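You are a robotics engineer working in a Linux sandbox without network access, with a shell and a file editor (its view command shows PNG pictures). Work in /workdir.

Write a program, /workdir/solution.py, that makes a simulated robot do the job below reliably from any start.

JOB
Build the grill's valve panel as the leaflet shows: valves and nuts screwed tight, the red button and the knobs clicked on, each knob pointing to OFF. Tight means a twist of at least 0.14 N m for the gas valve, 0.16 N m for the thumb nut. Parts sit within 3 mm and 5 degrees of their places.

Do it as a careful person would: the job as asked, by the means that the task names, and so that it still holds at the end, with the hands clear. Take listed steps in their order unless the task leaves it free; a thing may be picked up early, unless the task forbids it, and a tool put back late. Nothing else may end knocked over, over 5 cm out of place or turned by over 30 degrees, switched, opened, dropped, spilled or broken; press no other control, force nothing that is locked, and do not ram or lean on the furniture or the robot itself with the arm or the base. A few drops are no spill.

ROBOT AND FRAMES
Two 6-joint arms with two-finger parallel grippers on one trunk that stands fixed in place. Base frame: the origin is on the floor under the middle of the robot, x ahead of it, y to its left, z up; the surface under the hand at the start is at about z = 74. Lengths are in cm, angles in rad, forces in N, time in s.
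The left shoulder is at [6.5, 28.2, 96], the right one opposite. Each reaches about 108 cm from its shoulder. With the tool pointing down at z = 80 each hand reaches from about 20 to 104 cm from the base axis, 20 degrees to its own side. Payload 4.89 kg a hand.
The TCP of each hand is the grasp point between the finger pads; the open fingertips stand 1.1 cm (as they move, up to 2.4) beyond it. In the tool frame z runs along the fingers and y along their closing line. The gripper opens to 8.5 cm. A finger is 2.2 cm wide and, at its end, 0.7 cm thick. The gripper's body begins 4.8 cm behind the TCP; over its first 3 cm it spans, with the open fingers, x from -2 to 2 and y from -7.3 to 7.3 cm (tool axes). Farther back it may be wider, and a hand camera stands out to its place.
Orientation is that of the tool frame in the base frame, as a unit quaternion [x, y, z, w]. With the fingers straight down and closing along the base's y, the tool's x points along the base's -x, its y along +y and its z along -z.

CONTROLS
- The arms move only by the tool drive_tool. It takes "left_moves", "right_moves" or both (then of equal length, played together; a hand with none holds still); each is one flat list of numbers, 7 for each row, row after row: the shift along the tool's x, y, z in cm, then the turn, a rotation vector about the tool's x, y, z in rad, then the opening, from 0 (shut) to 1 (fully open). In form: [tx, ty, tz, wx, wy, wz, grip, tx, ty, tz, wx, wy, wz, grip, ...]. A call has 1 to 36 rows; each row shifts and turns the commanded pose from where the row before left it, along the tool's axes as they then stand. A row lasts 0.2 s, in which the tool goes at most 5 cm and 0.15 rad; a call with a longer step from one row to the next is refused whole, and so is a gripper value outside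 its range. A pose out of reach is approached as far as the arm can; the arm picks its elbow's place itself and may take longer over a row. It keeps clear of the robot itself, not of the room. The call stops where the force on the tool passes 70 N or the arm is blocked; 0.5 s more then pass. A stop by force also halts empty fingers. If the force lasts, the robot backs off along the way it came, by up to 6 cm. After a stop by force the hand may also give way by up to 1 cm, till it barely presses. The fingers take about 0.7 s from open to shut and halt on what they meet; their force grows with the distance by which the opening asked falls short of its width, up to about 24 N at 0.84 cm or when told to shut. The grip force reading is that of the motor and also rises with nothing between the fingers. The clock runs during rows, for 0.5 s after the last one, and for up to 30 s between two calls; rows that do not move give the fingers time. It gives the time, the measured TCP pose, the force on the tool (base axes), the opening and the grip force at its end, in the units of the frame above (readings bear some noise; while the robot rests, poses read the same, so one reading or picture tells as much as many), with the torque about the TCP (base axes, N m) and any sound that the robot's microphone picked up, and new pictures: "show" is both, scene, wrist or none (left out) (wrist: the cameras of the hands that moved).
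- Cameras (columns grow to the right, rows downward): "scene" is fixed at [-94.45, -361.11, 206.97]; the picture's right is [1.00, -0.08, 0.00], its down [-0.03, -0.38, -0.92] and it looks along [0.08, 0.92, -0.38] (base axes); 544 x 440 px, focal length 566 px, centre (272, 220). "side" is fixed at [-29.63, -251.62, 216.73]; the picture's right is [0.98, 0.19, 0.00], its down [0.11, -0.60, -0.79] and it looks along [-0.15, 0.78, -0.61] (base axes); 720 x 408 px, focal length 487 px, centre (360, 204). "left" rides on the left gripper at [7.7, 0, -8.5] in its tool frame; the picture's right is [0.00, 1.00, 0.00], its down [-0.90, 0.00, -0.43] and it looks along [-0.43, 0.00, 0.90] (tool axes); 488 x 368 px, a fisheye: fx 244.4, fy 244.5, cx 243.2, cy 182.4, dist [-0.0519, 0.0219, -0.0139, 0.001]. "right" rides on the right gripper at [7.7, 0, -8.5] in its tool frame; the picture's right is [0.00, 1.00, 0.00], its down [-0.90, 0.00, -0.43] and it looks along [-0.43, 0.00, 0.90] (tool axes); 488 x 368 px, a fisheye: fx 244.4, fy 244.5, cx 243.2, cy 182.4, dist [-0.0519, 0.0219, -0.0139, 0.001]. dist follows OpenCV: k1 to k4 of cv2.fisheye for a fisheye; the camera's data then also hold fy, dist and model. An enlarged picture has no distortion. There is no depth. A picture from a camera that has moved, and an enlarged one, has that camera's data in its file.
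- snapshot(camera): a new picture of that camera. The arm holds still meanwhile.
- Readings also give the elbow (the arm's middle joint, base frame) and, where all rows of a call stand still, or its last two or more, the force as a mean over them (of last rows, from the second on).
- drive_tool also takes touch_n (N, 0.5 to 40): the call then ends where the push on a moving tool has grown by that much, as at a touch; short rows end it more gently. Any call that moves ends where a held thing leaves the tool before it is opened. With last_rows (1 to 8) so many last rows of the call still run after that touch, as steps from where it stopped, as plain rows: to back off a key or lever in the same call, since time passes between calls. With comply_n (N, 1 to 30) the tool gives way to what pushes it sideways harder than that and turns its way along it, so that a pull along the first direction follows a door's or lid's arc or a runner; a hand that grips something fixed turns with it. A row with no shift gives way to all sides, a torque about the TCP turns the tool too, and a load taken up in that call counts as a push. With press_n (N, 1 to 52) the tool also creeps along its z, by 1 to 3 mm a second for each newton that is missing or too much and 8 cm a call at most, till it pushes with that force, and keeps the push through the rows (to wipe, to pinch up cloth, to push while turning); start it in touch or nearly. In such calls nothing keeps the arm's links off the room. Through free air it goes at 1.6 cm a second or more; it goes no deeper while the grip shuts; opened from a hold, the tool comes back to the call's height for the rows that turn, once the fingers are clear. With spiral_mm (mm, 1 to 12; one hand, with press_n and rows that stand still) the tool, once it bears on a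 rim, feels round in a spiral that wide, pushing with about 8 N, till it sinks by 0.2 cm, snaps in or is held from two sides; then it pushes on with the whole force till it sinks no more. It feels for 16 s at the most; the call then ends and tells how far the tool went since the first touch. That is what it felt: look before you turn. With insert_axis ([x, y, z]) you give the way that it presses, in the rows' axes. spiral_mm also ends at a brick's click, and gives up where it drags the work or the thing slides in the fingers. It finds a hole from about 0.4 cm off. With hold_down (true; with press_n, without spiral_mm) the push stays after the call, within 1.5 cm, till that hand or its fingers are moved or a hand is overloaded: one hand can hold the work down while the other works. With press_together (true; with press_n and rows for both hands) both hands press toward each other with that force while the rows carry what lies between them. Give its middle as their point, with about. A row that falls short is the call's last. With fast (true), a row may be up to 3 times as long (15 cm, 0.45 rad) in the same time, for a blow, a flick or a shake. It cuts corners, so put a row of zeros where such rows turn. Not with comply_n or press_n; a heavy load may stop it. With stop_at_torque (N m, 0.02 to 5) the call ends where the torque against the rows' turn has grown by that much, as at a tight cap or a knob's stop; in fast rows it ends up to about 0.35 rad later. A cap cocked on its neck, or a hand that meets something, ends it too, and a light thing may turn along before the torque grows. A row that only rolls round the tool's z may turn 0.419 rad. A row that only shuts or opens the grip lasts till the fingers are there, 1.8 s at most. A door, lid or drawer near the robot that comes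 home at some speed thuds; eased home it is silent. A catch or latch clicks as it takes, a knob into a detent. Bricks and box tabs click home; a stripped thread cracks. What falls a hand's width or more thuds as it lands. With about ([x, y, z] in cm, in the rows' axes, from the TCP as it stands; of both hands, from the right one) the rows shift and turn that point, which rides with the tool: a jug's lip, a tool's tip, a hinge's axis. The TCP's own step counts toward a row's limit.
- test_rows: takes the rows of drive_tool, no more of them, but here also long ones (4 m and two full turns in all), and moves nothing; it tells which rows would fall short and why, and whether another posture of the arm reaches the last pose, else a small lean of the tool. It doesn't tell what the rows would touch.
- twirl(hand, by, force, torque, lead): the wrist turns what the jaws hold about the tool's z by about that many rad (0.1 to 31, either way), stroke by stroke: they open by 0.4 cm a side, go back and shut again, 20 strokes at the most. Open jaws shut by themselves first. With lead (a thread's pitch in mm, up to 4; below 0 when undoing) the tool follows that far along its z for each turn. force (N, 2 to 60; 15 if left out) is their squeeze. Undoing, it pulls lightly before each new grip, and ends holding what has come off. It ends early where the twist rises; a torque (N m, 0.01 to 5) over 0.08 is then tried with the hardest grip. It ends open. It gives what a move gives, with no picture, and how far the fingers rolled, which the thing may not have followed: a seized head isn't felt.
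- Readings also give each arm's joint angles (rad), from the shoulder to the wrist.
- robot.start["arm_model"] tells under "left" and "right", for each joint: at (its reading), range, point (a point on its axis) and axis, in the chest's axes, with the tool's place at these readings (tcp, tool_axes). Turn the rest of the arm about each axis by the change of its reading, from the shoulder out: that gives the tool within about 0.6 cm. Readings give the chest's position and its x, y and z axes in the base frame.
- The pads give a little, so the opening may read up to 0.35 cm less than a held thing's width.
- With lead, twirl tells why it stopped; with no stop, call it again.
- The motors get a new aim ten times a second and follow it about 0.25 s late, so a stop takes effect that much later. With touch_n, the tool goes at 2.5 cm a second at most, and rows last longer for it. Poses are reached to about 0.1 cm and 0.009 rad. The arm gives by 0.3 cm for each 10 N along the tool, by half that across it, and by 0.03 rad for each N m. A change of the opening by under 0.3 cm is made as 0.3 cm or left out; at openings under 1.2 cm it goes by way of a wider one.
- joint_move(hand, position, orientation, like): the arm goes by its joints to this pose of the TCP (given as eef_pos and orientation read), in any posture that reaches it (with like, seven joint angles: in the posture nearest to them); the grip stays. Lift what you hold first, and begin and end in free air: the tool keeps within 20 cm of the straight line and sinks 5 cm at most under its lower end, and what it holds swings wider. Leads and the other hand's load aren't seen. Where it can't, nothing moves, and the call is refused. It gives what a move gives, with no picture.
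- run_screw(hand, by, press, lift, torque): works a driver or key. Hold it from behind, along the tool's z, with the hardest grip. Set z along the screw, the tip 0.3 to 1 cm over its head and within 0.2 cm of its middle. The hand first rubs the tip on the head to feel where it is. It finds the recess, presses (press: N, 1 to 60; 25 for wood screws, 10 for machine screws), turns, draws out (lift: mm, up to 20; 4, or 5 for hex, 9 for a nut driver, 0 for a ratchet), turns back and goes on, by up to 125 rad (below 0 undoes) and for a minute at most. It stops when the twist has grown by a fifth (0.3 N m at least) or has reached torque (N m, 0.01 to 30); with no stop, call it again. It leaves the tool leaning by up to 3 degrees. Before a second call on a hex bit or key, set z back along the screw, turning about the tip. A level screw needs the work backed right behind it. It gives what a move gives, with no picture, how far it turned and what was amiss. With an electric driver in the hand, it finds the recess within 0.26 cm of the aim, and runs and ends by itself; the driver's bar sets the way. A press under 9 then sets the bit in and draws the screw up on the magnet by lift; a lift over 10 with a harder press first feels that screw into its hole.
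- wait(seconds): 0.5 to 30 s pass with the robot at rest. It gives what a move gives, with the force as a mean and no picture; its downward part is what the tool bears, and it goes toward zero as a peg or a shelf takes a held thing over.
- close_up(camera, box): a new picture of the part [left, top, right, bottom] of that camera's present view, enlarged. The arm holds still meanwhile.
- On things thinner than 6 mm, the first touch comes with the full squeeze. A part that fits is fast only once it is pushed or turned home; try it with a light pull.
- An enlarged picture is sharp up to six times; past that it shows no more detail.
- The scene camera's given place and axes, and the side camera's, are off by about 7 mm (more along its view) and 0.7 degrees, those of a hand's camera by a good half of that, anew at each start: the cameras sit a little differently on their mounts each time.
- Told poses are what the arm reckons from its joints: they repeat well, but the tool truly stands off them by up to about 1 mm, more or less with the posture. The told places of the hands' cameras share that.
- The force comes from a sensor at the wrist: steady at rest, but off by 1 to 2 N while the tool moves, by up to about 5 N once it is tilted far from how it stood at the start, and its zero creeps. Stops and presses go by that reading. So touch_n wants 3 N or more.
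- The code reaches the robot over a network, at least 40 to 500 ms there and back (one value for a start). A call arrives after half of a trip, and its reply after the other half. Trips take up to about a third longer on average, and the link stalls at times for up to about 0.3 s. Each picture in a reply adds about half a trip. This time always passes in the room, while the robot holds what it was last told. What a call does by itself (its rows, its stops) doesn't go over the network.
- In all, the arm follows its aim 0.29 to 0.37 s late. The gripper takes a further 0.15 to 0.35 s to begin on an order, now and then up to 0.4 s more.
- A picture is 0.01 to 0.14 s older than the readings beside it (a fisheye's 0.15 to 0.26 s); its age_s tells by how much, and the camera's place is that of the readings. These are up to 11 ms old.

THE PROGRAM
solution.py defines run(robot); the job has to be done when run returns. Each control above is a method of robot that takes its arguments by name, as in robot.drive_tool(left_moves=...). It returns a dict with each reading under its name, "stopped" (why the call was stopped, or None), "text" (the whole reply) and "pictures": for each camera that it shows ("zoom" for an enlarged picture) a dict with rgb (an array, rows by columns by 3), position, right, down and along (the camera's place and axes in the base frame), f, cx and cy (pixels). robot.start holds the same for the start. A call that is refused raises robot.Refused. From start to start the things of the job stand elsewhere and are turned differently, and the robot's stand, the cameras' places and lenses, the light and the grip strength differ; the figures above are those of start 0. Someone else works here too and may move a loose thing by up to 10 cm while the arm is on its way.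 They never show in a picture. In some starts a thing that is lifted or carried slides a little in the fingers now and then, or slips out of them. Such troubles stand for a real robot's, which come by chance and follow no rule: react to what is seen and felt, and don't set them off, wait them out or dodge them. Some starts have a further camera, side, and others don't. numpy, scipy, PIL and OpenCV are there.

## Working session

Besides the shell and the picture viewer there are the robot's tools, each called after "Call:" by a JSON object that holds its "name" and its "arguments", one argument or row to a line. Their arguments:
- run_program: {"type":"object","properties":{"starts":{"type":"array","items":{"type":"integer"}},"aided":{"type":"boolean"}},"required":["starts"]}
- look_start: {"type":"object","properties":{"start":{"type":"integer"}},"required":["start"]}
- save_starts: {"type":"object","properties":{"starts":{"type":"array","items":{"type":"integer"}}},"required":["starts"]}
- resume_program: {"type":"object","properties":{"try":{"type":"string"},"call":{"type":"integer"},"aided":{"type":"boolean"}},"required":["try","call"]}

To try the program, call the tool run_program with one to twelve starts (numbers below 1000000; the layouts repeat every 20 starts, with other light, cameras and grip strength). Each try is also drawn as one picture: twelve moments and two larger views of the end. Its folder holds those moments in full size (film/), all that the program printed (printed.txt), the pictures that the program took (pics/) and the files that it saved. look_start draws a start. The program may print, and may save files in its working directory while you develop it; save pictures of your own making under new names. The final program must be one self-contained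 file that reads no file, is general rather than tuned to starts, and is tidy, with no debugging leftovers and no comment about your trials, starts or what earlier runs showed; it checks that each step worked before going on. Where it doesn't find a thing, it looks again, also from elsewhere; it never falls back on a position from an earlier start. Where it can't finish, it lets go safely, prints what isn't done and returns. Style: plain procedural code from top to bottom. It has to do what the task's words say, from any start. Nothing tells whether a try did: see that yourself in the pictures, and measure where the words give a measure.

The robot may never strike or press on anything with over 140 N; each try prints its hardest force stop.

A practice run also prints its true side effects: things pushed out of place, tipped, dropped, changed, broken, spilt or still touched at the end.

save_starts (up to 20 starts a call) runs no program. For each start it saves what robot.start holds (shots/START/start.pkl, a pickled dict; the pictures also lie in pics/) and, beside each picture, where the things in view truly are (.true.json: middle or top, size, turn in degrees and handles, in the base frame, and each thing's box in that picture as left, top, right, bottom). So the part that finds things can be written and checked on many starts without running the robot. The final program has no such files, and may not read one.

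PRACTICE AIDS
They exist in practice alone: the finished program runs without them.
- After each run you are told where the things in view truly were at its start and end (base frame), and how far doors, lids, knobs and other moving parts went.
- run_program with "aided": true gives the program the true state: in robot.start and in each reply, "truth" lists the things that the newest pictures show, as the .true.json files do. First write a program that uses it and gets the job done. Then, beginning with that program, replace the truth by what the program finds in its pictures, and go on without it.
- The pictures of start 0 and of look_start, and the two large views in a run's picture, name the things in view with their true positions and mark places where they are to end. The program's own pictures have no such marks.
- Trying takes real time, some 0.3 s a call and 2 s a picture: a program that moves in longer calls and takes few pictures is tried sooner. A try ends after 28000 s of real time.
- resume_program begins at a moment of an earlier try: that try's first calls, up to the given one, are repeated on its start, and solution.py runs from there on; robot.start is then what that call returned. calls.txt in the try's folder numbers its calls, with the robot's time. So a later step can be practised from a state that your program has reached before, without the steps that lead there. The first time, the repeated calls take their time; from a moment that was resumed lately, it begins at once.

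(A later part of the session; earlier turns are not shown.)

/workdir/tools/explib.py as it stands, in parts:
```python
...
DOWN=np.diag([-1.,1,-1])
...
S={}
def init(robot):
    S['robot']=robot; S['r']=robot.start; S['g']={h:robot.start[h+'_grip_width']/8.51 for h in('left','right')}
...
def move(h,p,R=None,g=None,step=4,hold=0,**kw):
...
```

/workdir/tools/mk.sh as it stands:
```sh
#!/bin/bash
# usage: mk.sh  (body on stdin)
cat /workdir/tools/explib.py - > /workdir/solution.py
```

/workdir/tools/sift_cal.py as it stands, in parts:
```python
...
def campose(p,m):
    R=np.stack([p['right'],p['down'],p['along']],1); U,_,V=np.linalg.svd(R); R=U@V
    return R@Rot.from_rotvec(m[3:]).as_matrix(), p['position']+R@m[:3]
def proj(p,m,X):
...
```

View /workdir/view/a.png

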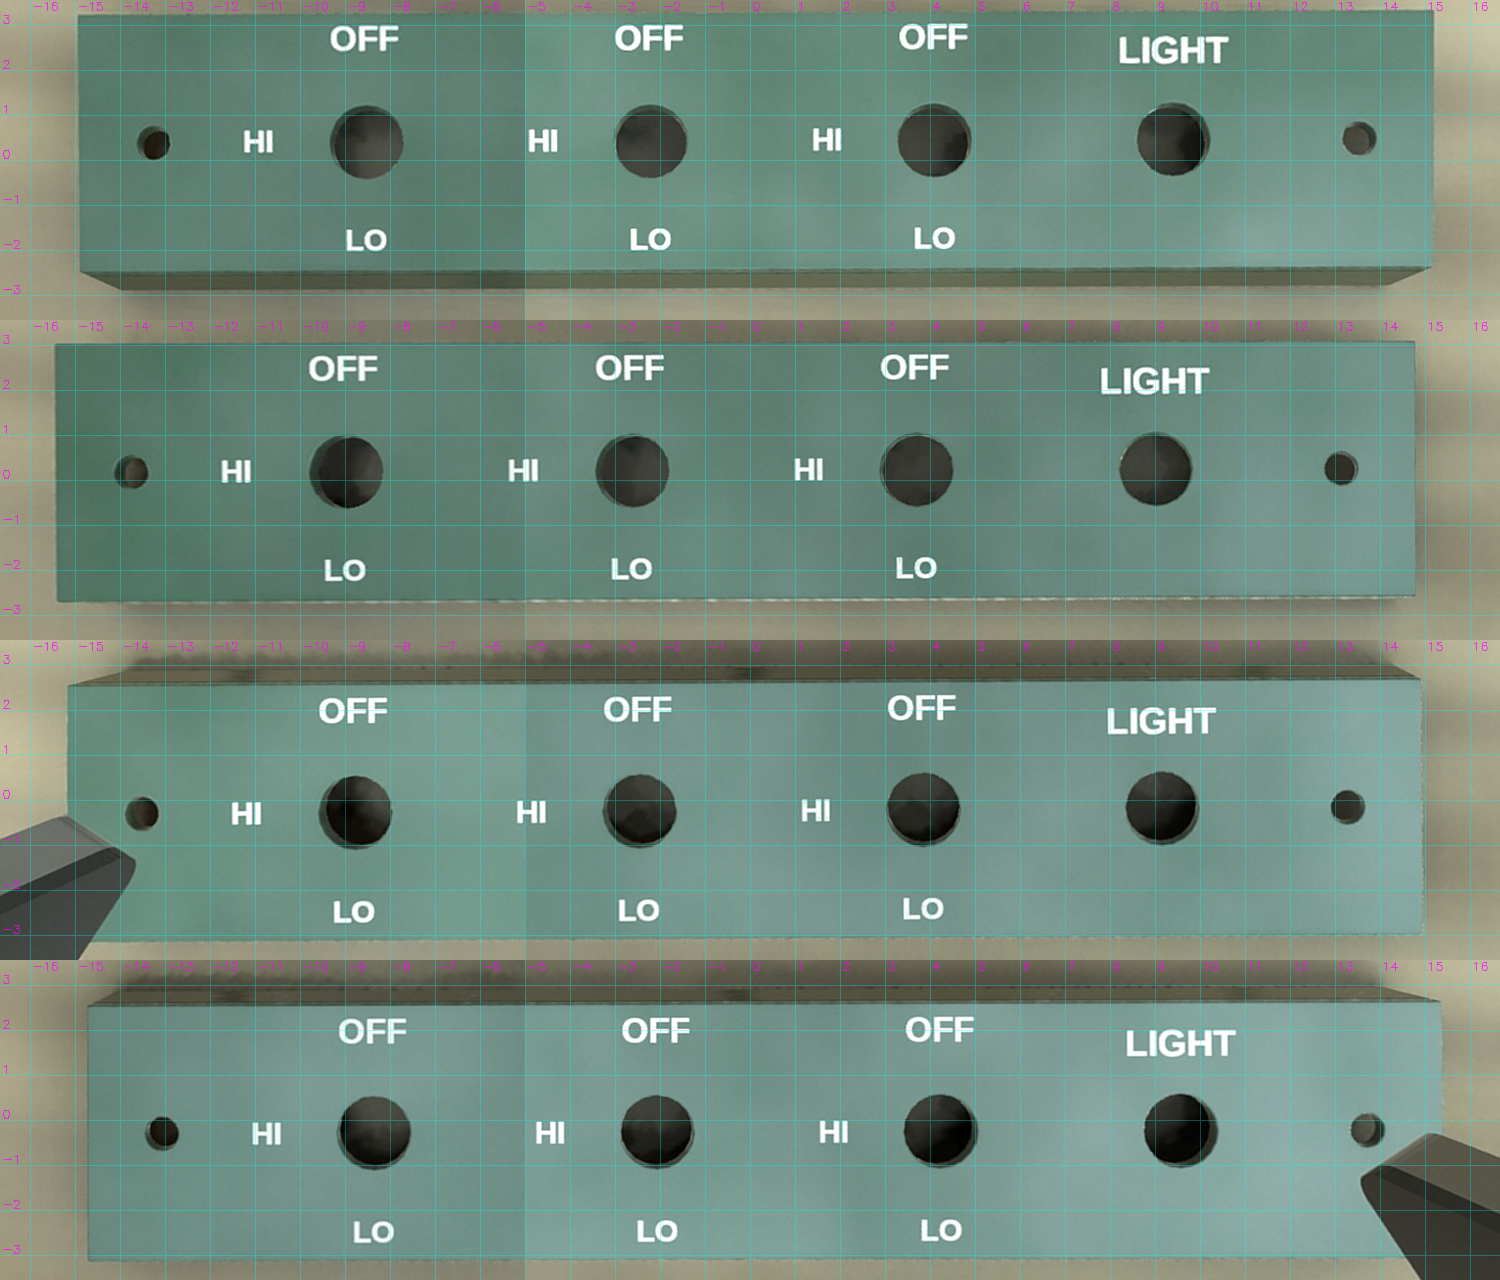

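```bash
cd /workdir; mkdir -p src; cat > src/a_head.py <<'E'
import cv2
import numpy as np
from scipy.spatial.transform import Rotation

E
cat > src/b_geom.py <<'E'
# ---------------------------------------------------------------------------
# Poses (4 x 4 matrices, cm)
# ---------------------------------------------------------------------------


def frame(position=(0, 0, 0), turn=(0, 0, 0)):
    """A pose from a position and a rotation vector."""
    pose = np.eye(4)
    pose[:3, :3] = Rotation.from_rotvec(turn).as_matrix()
    pose[:3, 3] = position
    return pose


def upright(position, yaw=0.0):
    return frame(position, (0, 0, yaw))


def inverse(pose):
    return np.linalg.inv(pose)


def carry(pose, points):
    """Points of the pose's own frame, given in the frame around it."""
    return np.asarray(points, float) @ pose[:3, :3].T + pose[:3, 3]


def shifted(pose, shift):
    moved = pose.copy()
    moved[:3, 3] += shift
    return moved


def yaw_of(pose):
    return np.arctan2(pose[1, 0], pose[0, 0])


def tilt_of(pose):
    return np.arccos(np.clip(pose[2, 2], -1, 1))


def turn_of(pose):
    return Rotation.from_matrix(pose[:3, :3]).as_rotvec()


def wrap(angle):
    return (angle + np.pi) % (2 * np.pi) - np.pi


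def norm(vectors):
    return np.linalg.norm(vectors, axis=-1)


def unit(vectors):
    return vectors / (norm(vectors)[..., None] + 1e-12)


E
cat > src/c_shape.py <<'E'
# ---------------------------------------------------------------------------
# Shapes: convex solids, with points along their edges
# ---------------------------------------------------------------------------


def solid(low, high, smooth=False, trust=(1, 1, 1), spacing=0.2):
    """A convex solid between two level outlines that run counter-clockwise.

    trust weighs the edges of its bottom, its sides and its top in a fit.
    """
    low, high = np.asarray(low, float), np.asarray(high, float)
    sides = unit(np.cross(np.roll(low, -1, 0) - low, high - low))
    up = np.array([0.0, 0.0, 1.0])
    edges = []
    for i in range(len(low)):
        k = (i + 1) % len(low)
        for start, end, face, sharp, weight in (
                (low[i], low[k], -up, True, trust[0]),
                (low[i], high[i], sides[i - 1], not smooth, trust[1]),
                (high[i], high[k], up, True, trust[2])):
            count = max(1, round(norm(end - start) / spacing))
            if weight:
                edges += [[*(start + (end - start) * (n + 0.5) / count), *unit(end - start),
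                           *sides[i], *face, sharp, weight] for n in range(count)]
    normals = np.vstack([sides, up, -up])
    offsets = np.sum(normals * np.vstack([low, high[0], low[0]]), 1)
    return {"edges": np.reshape(edges, (-1, 14)), "normals": normals, "offsets": offsets,
            "corners": np.vstack([low, high])}


def outline(radius, z, x=0.0, y=0.0, corners=32):
    angles = (np.arange(corners) + 0.5) * 2 * np.pi / corners
    return np.stack([x + radius * np.cos(angles), y + radius * np.sin(angles), np.full(corners, z)], 1)


def cylinder(radius, z0, z1, x=0.0, y=0.0, top=None, trust=(1, 1, 1)):
    return solid(outline(radius, z0, x, y), outline(top or radius, z1, x, y), True, trust)


def disc(radius, z, x=0.0, y=0.0, trust=1):
    """The rim of a hole in a top face."""
    return cylinder(radius, z - 0.001, z, x, y, trust=(0, 0, trust))


def block(x0, x1, y0, y1, z0, z1, trust=(1, 1, 1), spacing=0.4):
    low, high = ([(x0, y0, z), (x1, y0, z), (x1, y1, z), (x0, y1, z)] for z in (z0, z1))
    return solid(low, high, False, trust, spacing)


def placed(shape, pose):
    """The solids of a shape, carried to a pose."""
    moved = []
    for part in shape:
        edges = part["edges"].copy()
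        edges[:, :12] = (edges[:, :12].reshape(-1, 3) @ pose[:3, :3].T).reshape(-1, 12)
        edges[:, :3] += pose[:3, 3]
        normals = part["normals"] @ pose[:3, :3].T
        moved.append({"edges": edges, "normals": normals, "corners": carry(pose, part["corners"]),
                      "offsets": part["offsets"] + normals @ pose[:3, 3]})
    return moved


def hidden(points, eye, shape):
    """Which points a solid of the shape hides from the eye."""
    covered = np.zeros(len(points), bool)
    for part in shape:
        room = part["offsets"] - 0.012 - points @ part["normals"].T
        rate = (eye - points) @ part["normals"].T
        share = room / np.where(np.abs(rate) < 1e-9, 1e-9, rate)
        enter = np.where(rate < 0, share, 0).max(1)
        leave = np.where(rate >= 0, share, 1).min(1)
        covered |= np.maximum(enter, 0) < np.minimum(leave, 1)
    return covered


E
cat > src/e_fit.py <<'E'
# ---------------------------------------------------------------------------
# Pictures, and fitting a shape's edges to them
# ---------------------------------------------------------------------------


def as_view(picture, tool, width, mount):
    """A picture with what is needed to measure in it; mount is the camera's offset on the hand."""
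    told = np.eye(4)
    axes = np.stack([picture["right"], picture["down"], picture["along"]], 1)
    told[:3, :3] = Rotation.from_matrix(axes).as_matrix()
    told[:3, 3] = picture["position"]
    view = {key: picture.get(key) for key in ("rgb", "f", "fy", "cx", "cy", "dist")}
    view.update(told=told, mount=mount, tool=tool, fingers=placed(finger_shape(width), tool),
                tone=cv2.GaussianBlur(np.sqrt(picture["rgb"].astype(np.float32) + 8), (0, 0), 0.9))
    return view


def camera_of(view):
    return view["told"] @ frame(view["mount"][:3], view["mount"][3:])


def project(view, points, camera=None):
    """The pixels of points in the base frame."""
    local = carry(inverse(camera_of(view) if camera is None else camera), points)
    if view["dist"] is None:
        flat = local[..., :2] / np.maximum(local[..., 2:], 1e-3)
    else:
        angle = np.minimum(np.arctan2(norm(local[..., :2]), local[..., 2]), 1.4)
        bend = np.polyval([*view["dist"][::-1], 1], angle ** 2)
        flat = unit(local[..., :2]) * (angle * bend)[..., None]
    return flat * (view["f"], view["fy"] or view["f"]) + (view["cx"] - 0.5, view["cy"] - 0.5)


def in_picture(view, pixels, margin=3):
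    height, width = view["rgb"].shape[:2]
    inside = np.all((pixels > margin) & (pixels < (width - 1 - margin, height - 1 - margin)), -1)
    if view["dist"] is not None:
        inside &= norm(pixels - (view["cx"], view["cy"])) < 0.96 * view["f"]
    return inside


def sample(image, pixels):
    """The image's values at an array of pixels with two or more axes."""
    grid = pixels.reshape(pixels.shape[0], -1, 2).astype(np.float32)
    values = cv2.remap(image, grid[..., 0], grid[..., 1], cv2.INTER_LINEAR, borderMode=cv2.BORDER_REPLICATE)
    return values.reshape(pixels.shape[:-1] + image.shape[2:])


def visible_edges(view, shape, pose, cover=()):
    """Edge points of the shape that the view can show: place, pixel, normal, trust, pixels per cm."""
    edges = np.vstack([part["edges"] for part in shape])
    eye = camera_of(view)[:3, 3]
    own_eye = carry(inverse(pose), eye)
    facing = [np.sum((own_eye - edges[:, :3]) * edges[:, k:k + 3], 1) > 0 for k in (6, 9)]
    edges = edges[np.where(edges[:, 12] > 0, facing[0] | facing[1], facing[0] ^ facing[1])]
    edges = edges[in_picture(view, project(view, carry(pose, edges[:, :3])))]
    edges = edges[~hidden(edges[:, :3], own_eye, shape)]
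    edges = edges[~hidden(carry(pose, edges[:, :3]), eye, [*view["fingers"], *cover])]
    points = carry(pose, edges[:, :3])
    pixels = project(view, points)
    along = (project(view, carry(pose, edges[:, :3] + 0.01 * edges[:, 3:6])) - pixels) / 0.01
    across = unit(np.cross(edges[:, 3:6] @ pose[:3, :3].T, points - eye))
    normals = unit(along[:, ::-1] * (1, -1))
    scale = np.abs(np.sum((project(view, points + 0.01 * across) - pixels) * normals, 1)) / 0.01
    return edges[:, :3], pixels, normals, edges[:, 13] * np.minimum(1, 1.5 * norm(along) / scale), scale


def edge_offsets(view, pixels, normals, spread):
    """How far along each normal the picture has an edge, within about spread pixels, and how surely."""
    reach = int(np.ceil(2.5 * spread.max())) + 2
    steps = np.arange(-reach, reach + 1)
    lines = pixels[:, None] + steps[:, None] * normals[:, None]
    aside = 1.2 * (normals[:, ::-1] * (1, -1))[:, None]
    profile = sum(sample(view["tone"], lines + k * aside) for k in (-1, 0, 1)) / 3
    slope = norm(profile[:, 2:] - profile[:, :-2]) / 2
    before, here, after = slope[:, :-2], slope[:, 1:-1], slope[:, 2:]
    offsets = steps[2:-2] + np.clip(0.5 * (before - after) / (before - 2 * here + after - 1e-9), -0.5, 0.5)
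    strength = np.where((here >= before) & (here > after), here ** 2 / (here ** 2 + FAINT_EDGE ** 2), 0)
    weights = strength * np.sqrt(here) * np.exp(-0.5 * (offsets / spread[:, None]) ** 2)
    total = weights.sum(1)
    return (weights * offsets).sum(1) / (total + 1e-9), total / (total + 0.15)


def nudged(pose, change):
    """The pose shifted, and turned about its own origin, along the base axes."""
    moved = shifted(pose, change[:3])
    moved[:3, :3] = frame(turn=change[3:6])[:3, :3] @ pose[:3, :3]
    return moved


def fit(views, shape, pose, freedom, slack=0.3, cover=(), mount_freedom=None):
    """Move the shape till its edges lie on those of the views; gives the pose and the share that match.

    freedom is how far each of the six shifts and turns may be expected to go, slack how far
    (cm) the edges may be off at first. With mount_freedom, the camera's mount is fitted too.
    """
    freedom = np.concatenate([freedom, np.zeros(6) if mount_freedom is None else mount_freedom])
    free = np.flatnonzero(freedom)
    mount = views[0]["mount"]
    first_pose, first_mount, change = pose, mount.copy(), np.zeros(12)
    match = 0.0
    for width in [*np.geomspace(slack, 0.02, 3 + int(3 * np.log(slack / 0.02))), 0.02, 0.02]:
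        system, target = np.diag(freedom[free] ** -2.0), -change[free] / freedom[free] ** 2
        found, sought = 0.0, 1e-9
        for view in views:
            points, pixels, normals, trust, scale = visible_edges(view, shape, pose, cover)
            if len(points) < 4:
                continue
            spread = np.maximum(width * scale, 0.9)
            offsets, sure = edge_offsets(view, pixels, normals, spread)
            rates = []
            for step in 1e-4 * np.eye(12)[free]:
                camera = camera_of(view) @ frame(step[6:9], step[9:])
                moved = project(view, carry(nudged(pose, step), points), camera)
                rates.append(np.sum((moved - pixels) * normals, 1) / 1e-4)
            rates = np.reshape(rates, (len(free), len(points)))
            weighted = rates * trust * sure / (2 * spread) ** 2
            system, target = system + weighted @ rates.T, target + weighted @ offsets
            found, sought = found + trust @ sure, sought + trust.sum()
        change[free] += np.linalg.solve(system, target)
        pose, match = nudged(first_pose, change), found / max(sought, 12)
        mount[:] = first_mount + change[6:]
    return pose, match


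E
cat > src/d_parts.py <<'E'
FAINT_EDGE = 0.12
def finger_tip(width):
    return 2.4-1.3*(width/8.5)**2.2
def finger_shape(width):
    tip = finger_tip(width)
    y=width/2
    out=[]
    for s in (1,-1):
        out.append(block(-1.25,1.25,*sorted([s*(y-0.1),s*(y+1.0)]),tip-4,tip+0.1,trust=(0,0,0)))
        out.append(block(-1.6,1.6,*sorted([s*(y+0.3),s*(y+2.5)]),tip-6,tip-1.8,trust=(0,0,0)))
    out.append(block(-2.1,2.1,-7.3,7.3,-9,tip-4.2,trust=(0,0,0)))
    return out
PLATE=[block(-15.3,15.3,-2.9,2.9,-1.7,0,trust=(0.,0.0,1))]+[disc(0.825,0,x) for x in (-8.8,-2.4,4.0,9.4)]+[disc(0.375,0,x) for x in (-13.6,13.6)]
E
cat > tools/dev.py <<'E'
import sys,pickle,glob,time; sys.path.insert(0,'/workdir/tools')
src=''.join(open(f).read() for f in sorted(glob.glob('/workdir/src/*.py')))
exec(compile(src,'solution','exec'))
np.set_printoptions(precision=3,suppress=True,linewidth=150)
def load(f,mount):
    p=pickle.load(open(f,'rb'))
    T=np.eye(4)
    if 'tool' in p: T[:3,3],T[:3,:3]=p['tool']
    v=as_view(p,T,p.get('width',8.5),mount); v['name']=f; return v
def draw(view,items,scale=1,cover=()):
    im=cv2.resize(view['rgb'],None,fx=scale,fy=scale,interpolation=cv2.INTER_CUBIC)[...,::-1].copy()
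    for shape,pose in items:
        pts,px,n,tr,sc=visible_edges(view,shape,pose,cover)
        if len(px)==0: continue
        off,sure=edge_offsets(view,px,n,np.maximum(0.02*sc,0.9))
        for p,s in zip(px,sure):
            cv2.circle(im,tuple(np.round(((p+0.5)*scale-0.5)*16).astype(int)),12,(0,255,0) if s>0.4 else (255,0,255),-1,cv2.LINE_AA,4)
    return im[::-1,::-1].copy()
def sheet(ims,out='/workdir/view/a.png',cols=3,size=None):
    if size: ims=[cv2.resize(i,None,fx=size/max(i.shape[:2]),fy=size/max(i.shape[:2]),interpolation=cv2.INTER_AREA) for i in ims]
    H=max(i.shape[0] for i in ims); W=max(i.shape[1] for i in ims)
    L=[np.pad(i,((0,H-i.shape[0]),(0,W-i.shape[1]),(0,0))) for i in ims]
    while len(L)%cols: L.append(L[0]*0)
    cv2.imwrite(out,np.vstack([np.hstack(L[i:i+cols]) for i in range(0,len(L),cols)]))
def rect(view,O,A,B,na,nb,res,gridon=True):
    """a to the right, b up; grid labelled in cm from O"""
    a,b=np.meshgrid((np.arange(na)-na//2)/res,-(np.arange(nb)-nb//2)/res)
    uv=project(view,np.array(O)+a[...,None]*A+b[...,None]*B).astype(np.float32)
    im=cv2.remap(view['rgb'],uv[...,0],uv[...,1],cv2.INTER_CUBIC)[...,::-1].copy()
    if not gridon: return im
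    o=im.copy()
    for k in np.arange(-40,41,0.5 if res>70 else 1):
        x=int(round(na//2+k*res)); y=int(round(nb//2-k*res))
        if 0<=x<na: cv2.line(o,(x,0),(x,nb),(255,255,0)); cv2.putText(im,'%g'%k,(x+2,10),0,0.35,(255,0,255))
        if 0<=y<nb: cv2.line(o,(0,y),(na,y),(255,255,0)); cv2.putText(im,'%g'%k,(2,y-2),0,0.35,(255,0,255))
    return cv2.addWeighted(im,0.7,o,0.3,0)
def pose_str(T): return '%s yaw %.2f tilt %.2f'%(T[:3,3],np.degrees(yaw_of(T)),np.degrees(tilt_of(T)))
E
cat > /tmp/t1.py <<'E'
exec(open('/workdir/tools/dev.py').read())
mount=np.zeros(6)
V={k:[load(f'runs/004_start0/P{k}_{i}.pkl',mount) for i in '012'] for k in range(7)}
T0=upright([39.2,-5.2,75.7],np.radians(-87))
t=time.time()
T,q=fit(sum(V.values(),[]),PLATE,T0,[1,1,1,0,0,.1],0.5,mount_freedom=[.4,.4,.4,.01,.01,.01])
print(pose_str(T),q,mount[:3],np.degrees(mount[3:]),time.time()-t)
for k in V:
    Tk,q=fit(V[k],PLATE,T,[1,1,1,.0,.0,.1],0.15); print(k,pose_str(Tk),q)
    Tk,q=fit([load(f'runs/004_start0/P{k}_s.pkl',mount)],PLATE,T,[1,1,1,.0,.0,.1],0.15); print(' fish',pose_str(Tk),q)
sheet([draw(v,[(PLATE,T)]) for k in (0,3) for v in V[k]])
E
python3 /tmp/t1.py
```

```text
[39.26  -5.301 75.635] yaw -86.64 tilt 0.00 0.8219743387733474 [ 0.049 -0.107 -0.518] [ 0.503 -0.075 -0.151] 0.591698169708252
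0 [39.27  -5.302 75.656] yaw -86.64 tilt 0.00 0.8413092877936664
 fish [39.251 -5.323 75.608] yaw -86.57 tilt 0.00 0.8508670716410891
1 [39.238 -5.314 75.646] yaw -86.69 tilt 0.00 0.8717205706843675
 fish [39.259 -5.333 75.594] yaw -86.66 tilt 0.00 0.8747398627402797
2 [39.25  -5.278 75.658] yaw -86.67 tilt 0.00 0.8374384082576619
 fish [39.272 -5.284 75.594] yaw -86.61 tilt 0.00 0.8374995309456637
3 [39.266 -5.319 75.629] yaw -86.64 tilt 0.00 0.8276035298364599
 fish [39.279 -5.303 75.574] yaw -86.53 tilt 0.00 0.8561529432559494
4 [39.26  -5.334 75.574] yaw -86.63 tilt 0.00 0.8256287942090745
 fish [39.238 -5.321 75.54 ] yaw -86.66 tilt 0.00 0.8558629572704157
5 [39.256 -5.303 75.614] yaw -86.60 tilt 0.00 0.8177410428082944
 fish [39.256 -5.283 75.535] yaw -86.61 tilt 0.00 0.8597656123641736
6 [39.251 -5.298 75.653] yaw -86.61 tilt 0.00 0.8415651503550041
 fish [39.228 -5.315 75.602] yaw -86.59 tilt 0.00 0.8494944516414639
```

```bash
cd /workdir; cat > /tmp/t2.py <<'E'
exec(open('/workdir/tools/dev.py').read())
mount=np.array([0.049,-0.107,-0.518,*np.radians([0.503,-0.075,-0.151])])
# pixel convention: fisheye against zoom
for k in (0,1,3):
  for i in '012':
    z=load(f'runs/004_start0/P{k}_{i}.pkl',mount); s=load(f'runs/004_start0/P{k}_s.pkl',mount)
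    a=np.radians(-86.64); A=np.array([np.cos(a),np.sin(a),0]); B=np.array([-A[1],A[0],0]); O=np.array([39.26,-5.3,75.635])+A*(int(i)-1)*10
    I=[cv2.GaussianBlur(rect(v,O,A,B,240,200,30,False)[...,1].astype(np.float32),(0,0),3) for v in (z,s)]
    W=np.eye(2,3,dtype=np.float32); cv2.findTransformECC(I[0],I[1],W,cv2.MOTION_TRANSLATION)
    d=W[0,2]/30*A-W[1,2]/30*B
    print(k,i,project(s,O),project(s,O+d)-project(s,O))
a=np.radians(99); A=np.array([np.cos(a),np.sin(a),0]); B=np.array([0,0,1.])
O=np.array([52.84,-5.66,74])
ims=[]
for i,s in zip(range(1,7),[13,9,4,-2,-9,-13]):
    ims.append(rect(load(f'runs/003_start0/m{i}.pkl',mount),O+s*A+6*B,-A,B,480,720,90))
sheet(ims)
E
python3 /tmp/t2.py
```

```text
0 0 [329.853 160.389] [-0.269 -0.285]
0 1 [241.812 164.213] [-0.167 -0.334]
0 2 [155.368 169.71 ] [ 0.037 -0.144]
1 0 [330.058 162.856] [-0.274 -0.142]
1 1 [241.058 164.818] [-0.354 -0.108]
1 2 [154.938 168.396] [-0.066 -0.021]
3 0 [175.192 206.47 ] [-0.226 -0.176]
3 1 [243.807 163.893] [-0.223 -0.389]
3 2 [322.961 116.58 ] [-0.415 -0.194]
```

View /workdir/view/a.png

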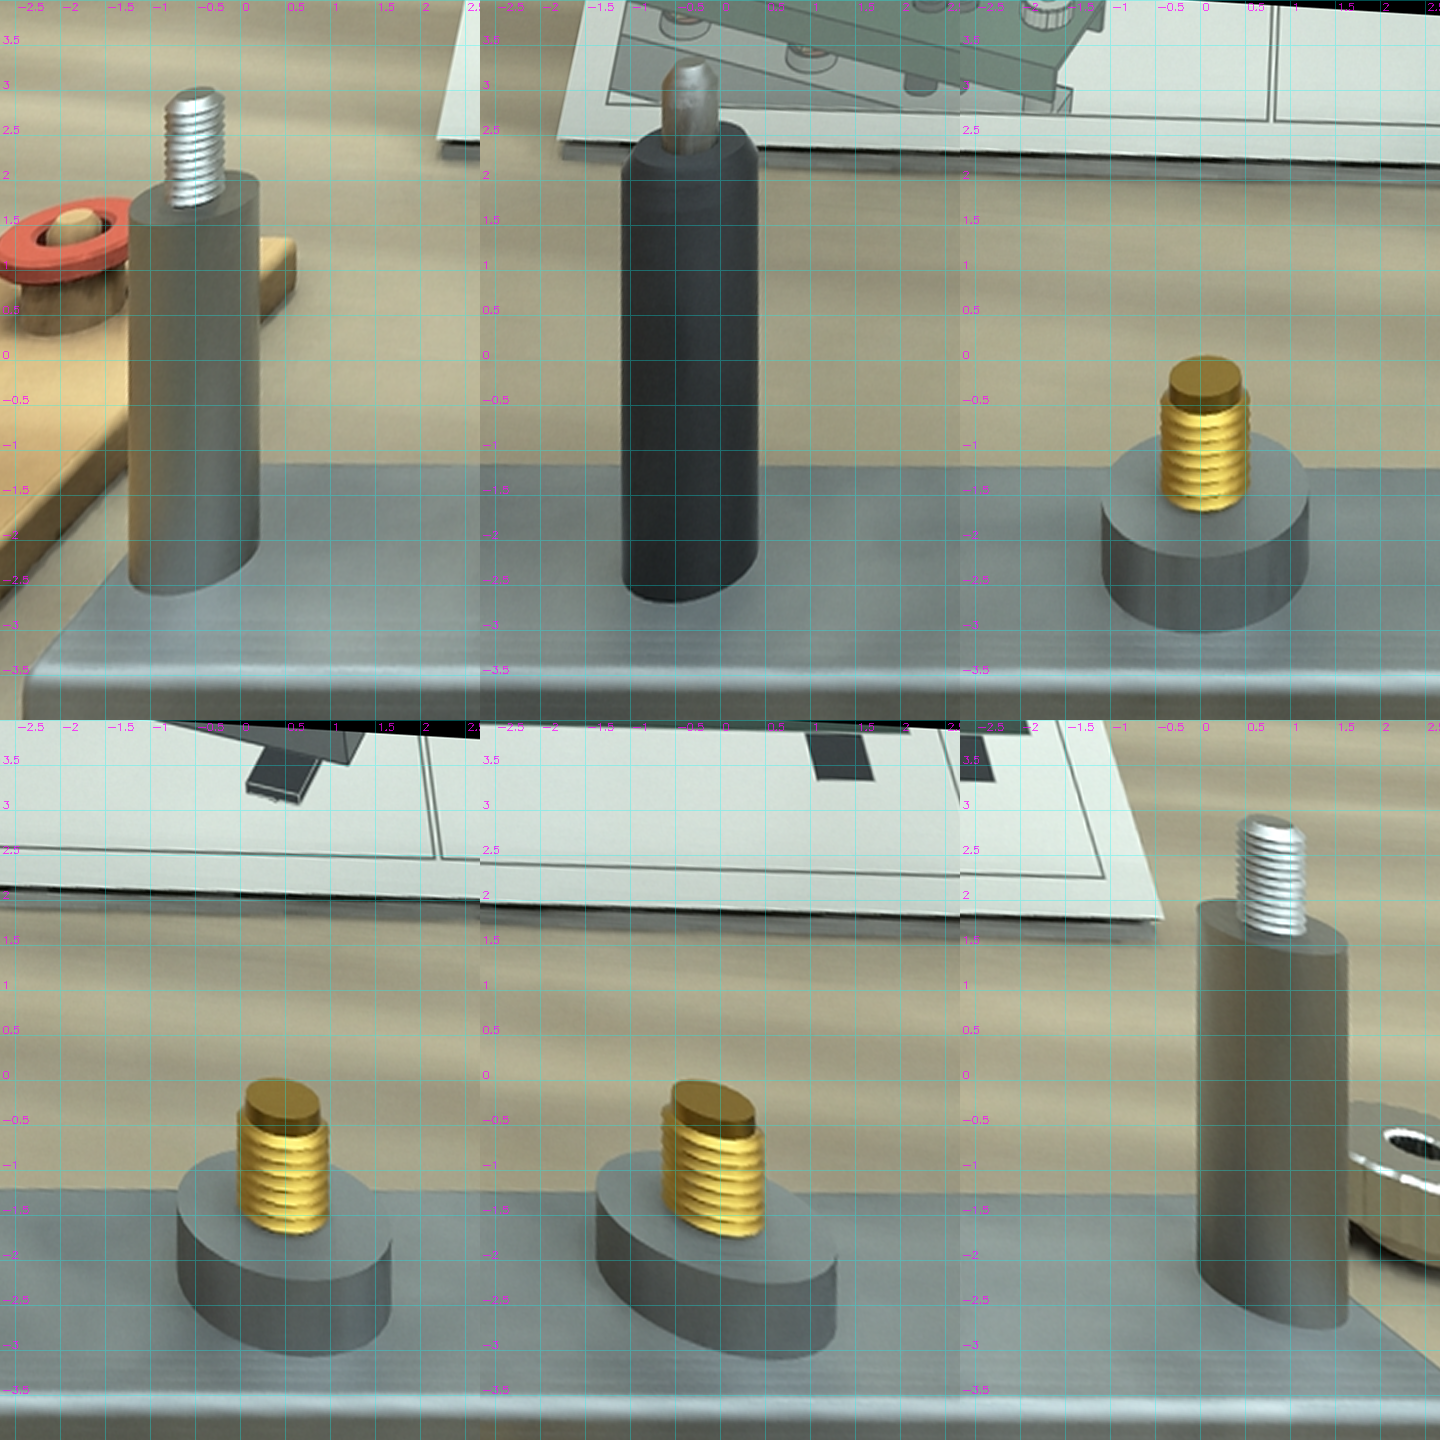

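```bash
cd /workdir; cat > /tmp/t2.py <<'E'
exec(open('/workdir/tools/dev.py').read())
mount=np.array([0.049,-0.107,-0.518,*np.radians([0.503,-0.075,-0.151])])
Z=np.array([0,0,1.])
ims=[]
def side(f,O,m,res=100):
    v=load(f,m); d=np.array(O)-camera_of(v)[:3,3]; d[2]=0; d=unit(d); A=np.cross(d,Z)
    print(f,camera_of(v)[:3,3]-O)
    ims.append(rect(v,np.array(O)+Z,A,Z,480,480,res))
side('runs/003_start0/k1.pkl',[49.85,-27.25,73.95],mount)
side('runs/003_start0/k2.pkl',[62.55,-25.55,73.95],mount,140)
side('runs/003_start0/k3.pkl',[70.35,-37.05,73.95],mount,140)
side('runs/003_start0/m1.pkl',[54.05,15.95,73.95+0.5],mount,100)
a=np.radians(99); A=np.array([np.cos(a),np.sin(a),0]); B=np.cross(Z,A)
ims.append(rect(load('runs/003_start0/v0.pkl',np.zeros(6)),[49.5,25,75.3],-A,-B,480,480,85))
ims.append(rect(load('runs/003_start0/k0.pkl',mount),[39.45,-27.05,76.3],np.array([1,0,0]),np.array([0,1,0]),480,480,100))
ims.append(rect(load('runs/004_start0/M0_0.pkl',mount),np.array([52.84,-5.66,74.7])-9*A,A,B,480,480,40))
ims.append(rect(load('runs/004_start0/M0_0.pkl',mount),np.array([52.84,-5.66,77.65])-9*A,A,B,480,480,40))
ims.append(rect(load('runs/004_start0/M0_2.pkl',mount),np.array([52.84,-5.66,74.7])+10*A,A,B,480,480,40))
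sheet(ims)
E
python3 /tmp/t2.py
```

```text
runs/003_start0/k1.pkl [-11.464   0.19   12.651]
runs/003_start0/k2.pkl [-24.164  -1.5    12.651]
runs/003_start0/k3.pkl [-15.034   0.09   12.701]
runs/003_start0/m1.pkl [-21.816 -21.995  17.078]
```

View /workdir/view/a.png

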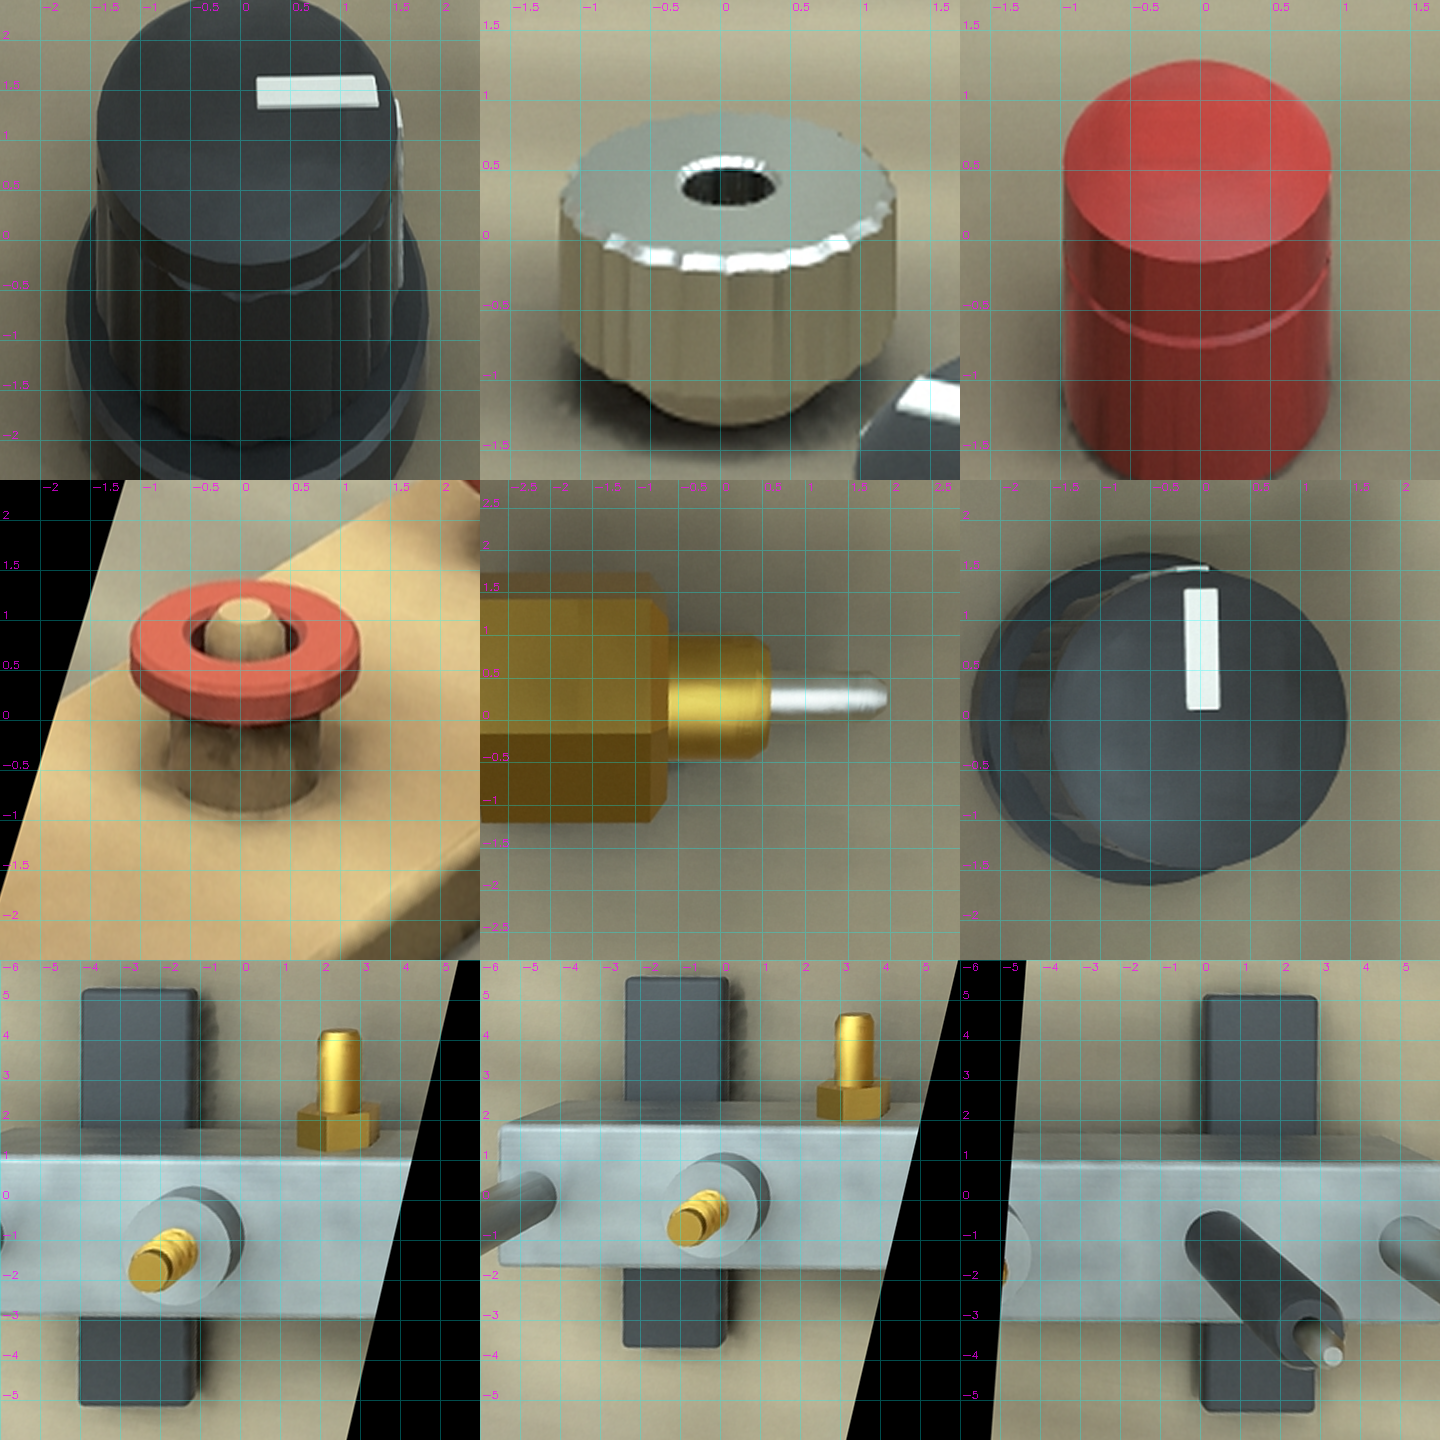

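```bash
cd /workdir; tools/mk.sh <<'E'
def run(robot):
    init(robot); S['v']=0
    h='right'
    move(h,[50,-36,85],DOWN,hold=2)
    def row(rows,**kw):
        S['r']=r=robot.drive_tool(right_moves=[float(x) for x in np.ravel(rows)],**kw)
        print(r['t'],r['right_eef_pos'],np.round(Rot.from_matrix(pose(h)[1]@DOWN.T).as_rotvec()*1000,0),r['right_force'][2],r['right_grip_width'],r['stopped'])
    print('zero'); 
    for i in range(5): row([0,0,0,0,0,0,1])
    print('+x .03')
    for i in range(6): row([-0.03,0,0,0,0,0,1])
    print('+y .1')
    for i in range(4): row([0,0.1,0,0,0,0,1])
    print('updown')
    for i in range(3): row([[0,0,0.5,0,0,0,1]]*4); row([[0,0,-0.5,0,0,0,1]]*4)
    print('wait')
    for i in range(2):
        S['r']=r=robot.wait(seconds=1); print(r['right_eef_pos'])
    print('touch')
    for g in [1,0.8,0.68,0.5,0.35,0.22,0]:
        move(h,[50,-36,77.5],DOWN,g=g,hold=4)
        row([[0,0,0.15,0,0,0,g]]*20,touch_n=3)
    print(S['r']['text'])
    move(h,[50,-36,80],DOWN,g=1,hold=4)
    r=robot.test_rows(right_moves=[0,0,0,0,0,3,1, 0,0,-100,0,0,0,1]); print(r)
E
```

```text
(no output)
```

Call:
{"name": "run_program", "arguments": {
  "starts": [0]
}}

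```text
start 0: the program ran to its end; ended at 80 s after 40 calls; force stops 0; side effects: none; picture: runs/005_start0/film.png
truly, at the start (base frame, cm): gas manifold middle [52.8, -5.6, 78.7], turned 99.0 degrees; sealing washer middle [48.2, 15.2, 76.2], turned -82.0 degrees; sealing washer middle [54.0, 16.0, 76.2], turned -82.0 degrees; sealing washer middle [59.7, 16.7, 76.2], turned -82.0 degrees; fascia plate middle [39.2, -5.2, 74.8], turned -87.0 degrees; gas valve middle [49.5, 25.0, 75.3], turned 99.0 degrees; gas valve middle [45.6, 32.5, 75.3], turned 3.0 degrees; gas valve middle [37.4, 20.7, 75.3], turned 151.0 degrees; thumb nut middle [62.5, -25.5, 74.7], turned 86.0 degrees; thumb nut middle [31.8, -6.3, 74.7], turned -76.0 degrees; control knob middle [57.3, -28.1, 75.2], turned -22.0 degrees; control knob middle [49.8, -27.2, 75.2], turned -180.0 degrees; control knob middle [39.4, -27.0, 75.2], turned 1.0 degrees; spark button middle [70.3, -37.0, 74.9], turned -9.0 degrees; leaflet middle [79.2, -5.2, 87.3], turned -85.0 degrees; peg board middle [54.0, 16.0, 75.3], turned -82.0 degrees
truly, at the end (base frame, cm): gas manifold middle [52.8, -5.6, 78.7], turned 99.0 degrees; sealing washer middle [48.2, 15.2, 76.2], turned -82.0 degrees; sealing washer middle [54.0, 16.0, 76.2], turned -82.0 degrees; sealing washer middle [59.7, 16.7, 76.2], turned -82.0 degrees; fascia plate middle [39.2, -5.2, 74.8], turned -87.0 degrees; gas valve middle [49.5, 25.0, 75.3], turned 99.0 degrees; gas valve middle [45.6, 32.5, 75.3], turned 3.0 degrees; gas valve middle [37.4, 20.7, 75.3], turned 151.0 degrees; thumb nut middle [62.5, -25.5, 74.7], turned 86.0 degrees; thumb nut middle [31.8, -6.3, 74.7], turned -76.0 degrees; control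 knob middle [57.3, -28.1, 75.2], turned -22.0 degrees; control knob middle [49.8, -27.2, 75.2], turned -180.0 degrees; control knob middle [39.4, -27.0, 75.2], turned 1.0 degrees; spark button middle [70.3, -37.0, 74.9], turned -9.0 degrees; peg board middle [54.0, 16.0, 75.3], turned -82.0 degrees; wire trivet middle [60.0, 54.3, 75.5], turned -90.0 degrees
d in row 14 (right hand): the force on the tool changed by as much as was asked; the commanded pose now lies on the row's line, as far along as the tool got
56.9 [50.0, -36.02, 75.96] [0. 0. 0.] 0.9 5.84 stopped in row 12 (right hand): the force on the tool changed by as much as was asked; the commanded pose now lies on the row's line, as far along as the tool got
62.3 [50.02, -36.01, 76.22] [0. 0. 0.] 1.0 4.23 stopped in row 11 (right hand): the force on the tool changed by as much as was asked; the commanded pose now lies on the row's line, as far along as the tool got
67.4 [50.0, -36.02, 76.39] [0. 0. 0.] 0.2 3.04 stopped in row 10 (right hand): the force on the tool changed by as much as was asked; the commanded pose now lies on the row's line, as far along as the tool got
72.4 [49.95, -35.94, 76.44] [0. 0. 0.] 0.3 1.84 stopped in row 9 (right hand): the force on the tool changed by as much as was asked; the commanded pose now lies on the row's line, as far along as the tool got
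77.4 [50.04, -36.06, 76.43] [0. 0. 0.] 0.7 0.0 stopped in row 9 (right hand): the force on the tool changed by as much as was asked; the commanded pose now lies on the row's line, as far along as the tool got
t: 77.4
left_eef_pos: [56.98, 30.42, 103.91]
left_orientation: [0.0, 1.0, 0.0, -0.001]
left_force: [0.3, 0.0, -0.6]
left_torque: [0.01, 0.04, 0.0]
left_grip_width: 8.51
left_grip_force: 0.0
left_joint angles: [-0.037, 0.065, 0.0, 1.772, 1.834, 1.571, -0.035]
left_elbow: [8.7, 41.39, 138.39]
right_eef_pos: [50.04, -36.06, 76.43]
right_orientation: [0.0, 1.0, 0.0, 0.0]
right_force: [-0.7, -0.3, 0.7]
right_torque: [0.03, -0.1, 0.01]
right_grip_width: 0.0
right_grip_force: 17.7
right_joint angles: [-0.171, 0.361, 0.0, 2.321, 2.683, 1.571, -0.171]
right_elbow: [20.92, -43.9, 135.8]
right joints allow a turn about the tool's z of: [3.142, -2.793]
chest position: [-0.01, 0.0, 96.02]
chest axes: [[1.0, 0.0, 0.0], [0.0, 1.0, 0.0], [0.0, 0.0, 1.0]]
stopped in row 9 (right hand): the force on the tool changed by as much as was asked; the commanded pose now lies on the row's line, as far along as the tool got
{'stopped': None, 'text': 'right hand would fall short: row 2 (row 2: joint 3 at its end (1 is at the shoulder); short by 33.1 cm and 0.0 rad; no clear posture reaches the last pose from here)', 'right hand would fall short': 'row 2 (row 2: joint 3 at its end (1 is at the shoulder); short by 33.1 cm and 0.0 rad; no clear posture reaches the last pose from here)', 'pictures': {}}
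```

```bash
cd /workdir; head -32 runs/005_start0/printed.txt | cut -c1-100
```

```text
zero
3.8 [49.96, -36.03, 84.97] [ 0.  0. -2.] 0.3 8.51 None
5.2 [49.96, -36.03, 84.97] [ 0.  0. -2.] 0.5 8.51 None
6.5 [49.96, -36.03, 84.97] [ 0.  0. -2.] 0.3 8.51 None
7.8 [49.96, -36.03, 84.97] [ 0.  0. -2.] 0.2 8.51 None
9.1 [49.96, -36.03, 84.97] [ 0.  0. -2.] 0.4 8.51 None
+x .03
10.5 [50.06, -36.04, 84.97] [0. 0. 0.] 0.0 8.51 None
11.8 [50.06, -36.04, 84.98] [0. 0. 0.] 0.2 8.51 None
13.1 [50.06, -36.04, 84.98] [0. 0. 0.] 0.1 8.51 None
14.5 [50.06, -36.04, 84.98] [0. 0. 0.] -0.1 8.51 None
15.8 [50.15, -36.03, 84.97] [0. 0. 0.] 0.2 8.51 None
17.2 [50.15, -36.03, 84.98] [0. 0. 0.] 0.2 8.51 None
+y .1
18.6 [50.19, -35.93, 84.98] [-2.  0.  0.] 0.1 8.51 None
19.9 [50.2, -35.86, 84.95] [-2.  0.  0.] 0.1 8.51 None
21.2 [50.2, -35.75, 84.97] [-2.  0.  0.] 0.2 8.51 None
22.6 [50.2, -35.63, 84.95] [-2.  0.  0.] 0.1 8.51 None
updown
24.5 [50.25, -35.64, 83.02] [0. 0. 0.] 0.8 8.51 None
26.4 [50.21, -35.64, 85.0] [0. 0. 0.] -0.9 8.51 None
28.3 [50.12, -35.65, 82.99] [0. 0. 0.] 0.1 8.51 None
30.2 [50.19, -35.65, 85.0] [-2.  0.  0.] -0.4 8.51 None
32.1 [50.18, -35.64, 83.0] [0. 0. 0.] 0.9 8.51 None
34.1 [50.18, -35.63, 85.02] [-2.  0.  0.] -0.2 8.51 None
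wait
[50.19, -35.63, 85.0]
[50.19, -35.63, 85.0]
touch
45.4 [50.06, -35.98, 75.1] [0. 0. 0.] 0.5 8.51 stopped in row 18 (right hand): the force on the tool
51.4 [49.97, -36.0, 75.71] [0. 0. 0.] 0.6 6.83 stopped in row 14 (right hand): the force on the tool
56.9 [50.0, -36.02, 75.96] [0. 0. 0.] 0.9 5.84 stopped in row 12 (right hand): the force on the tool
```

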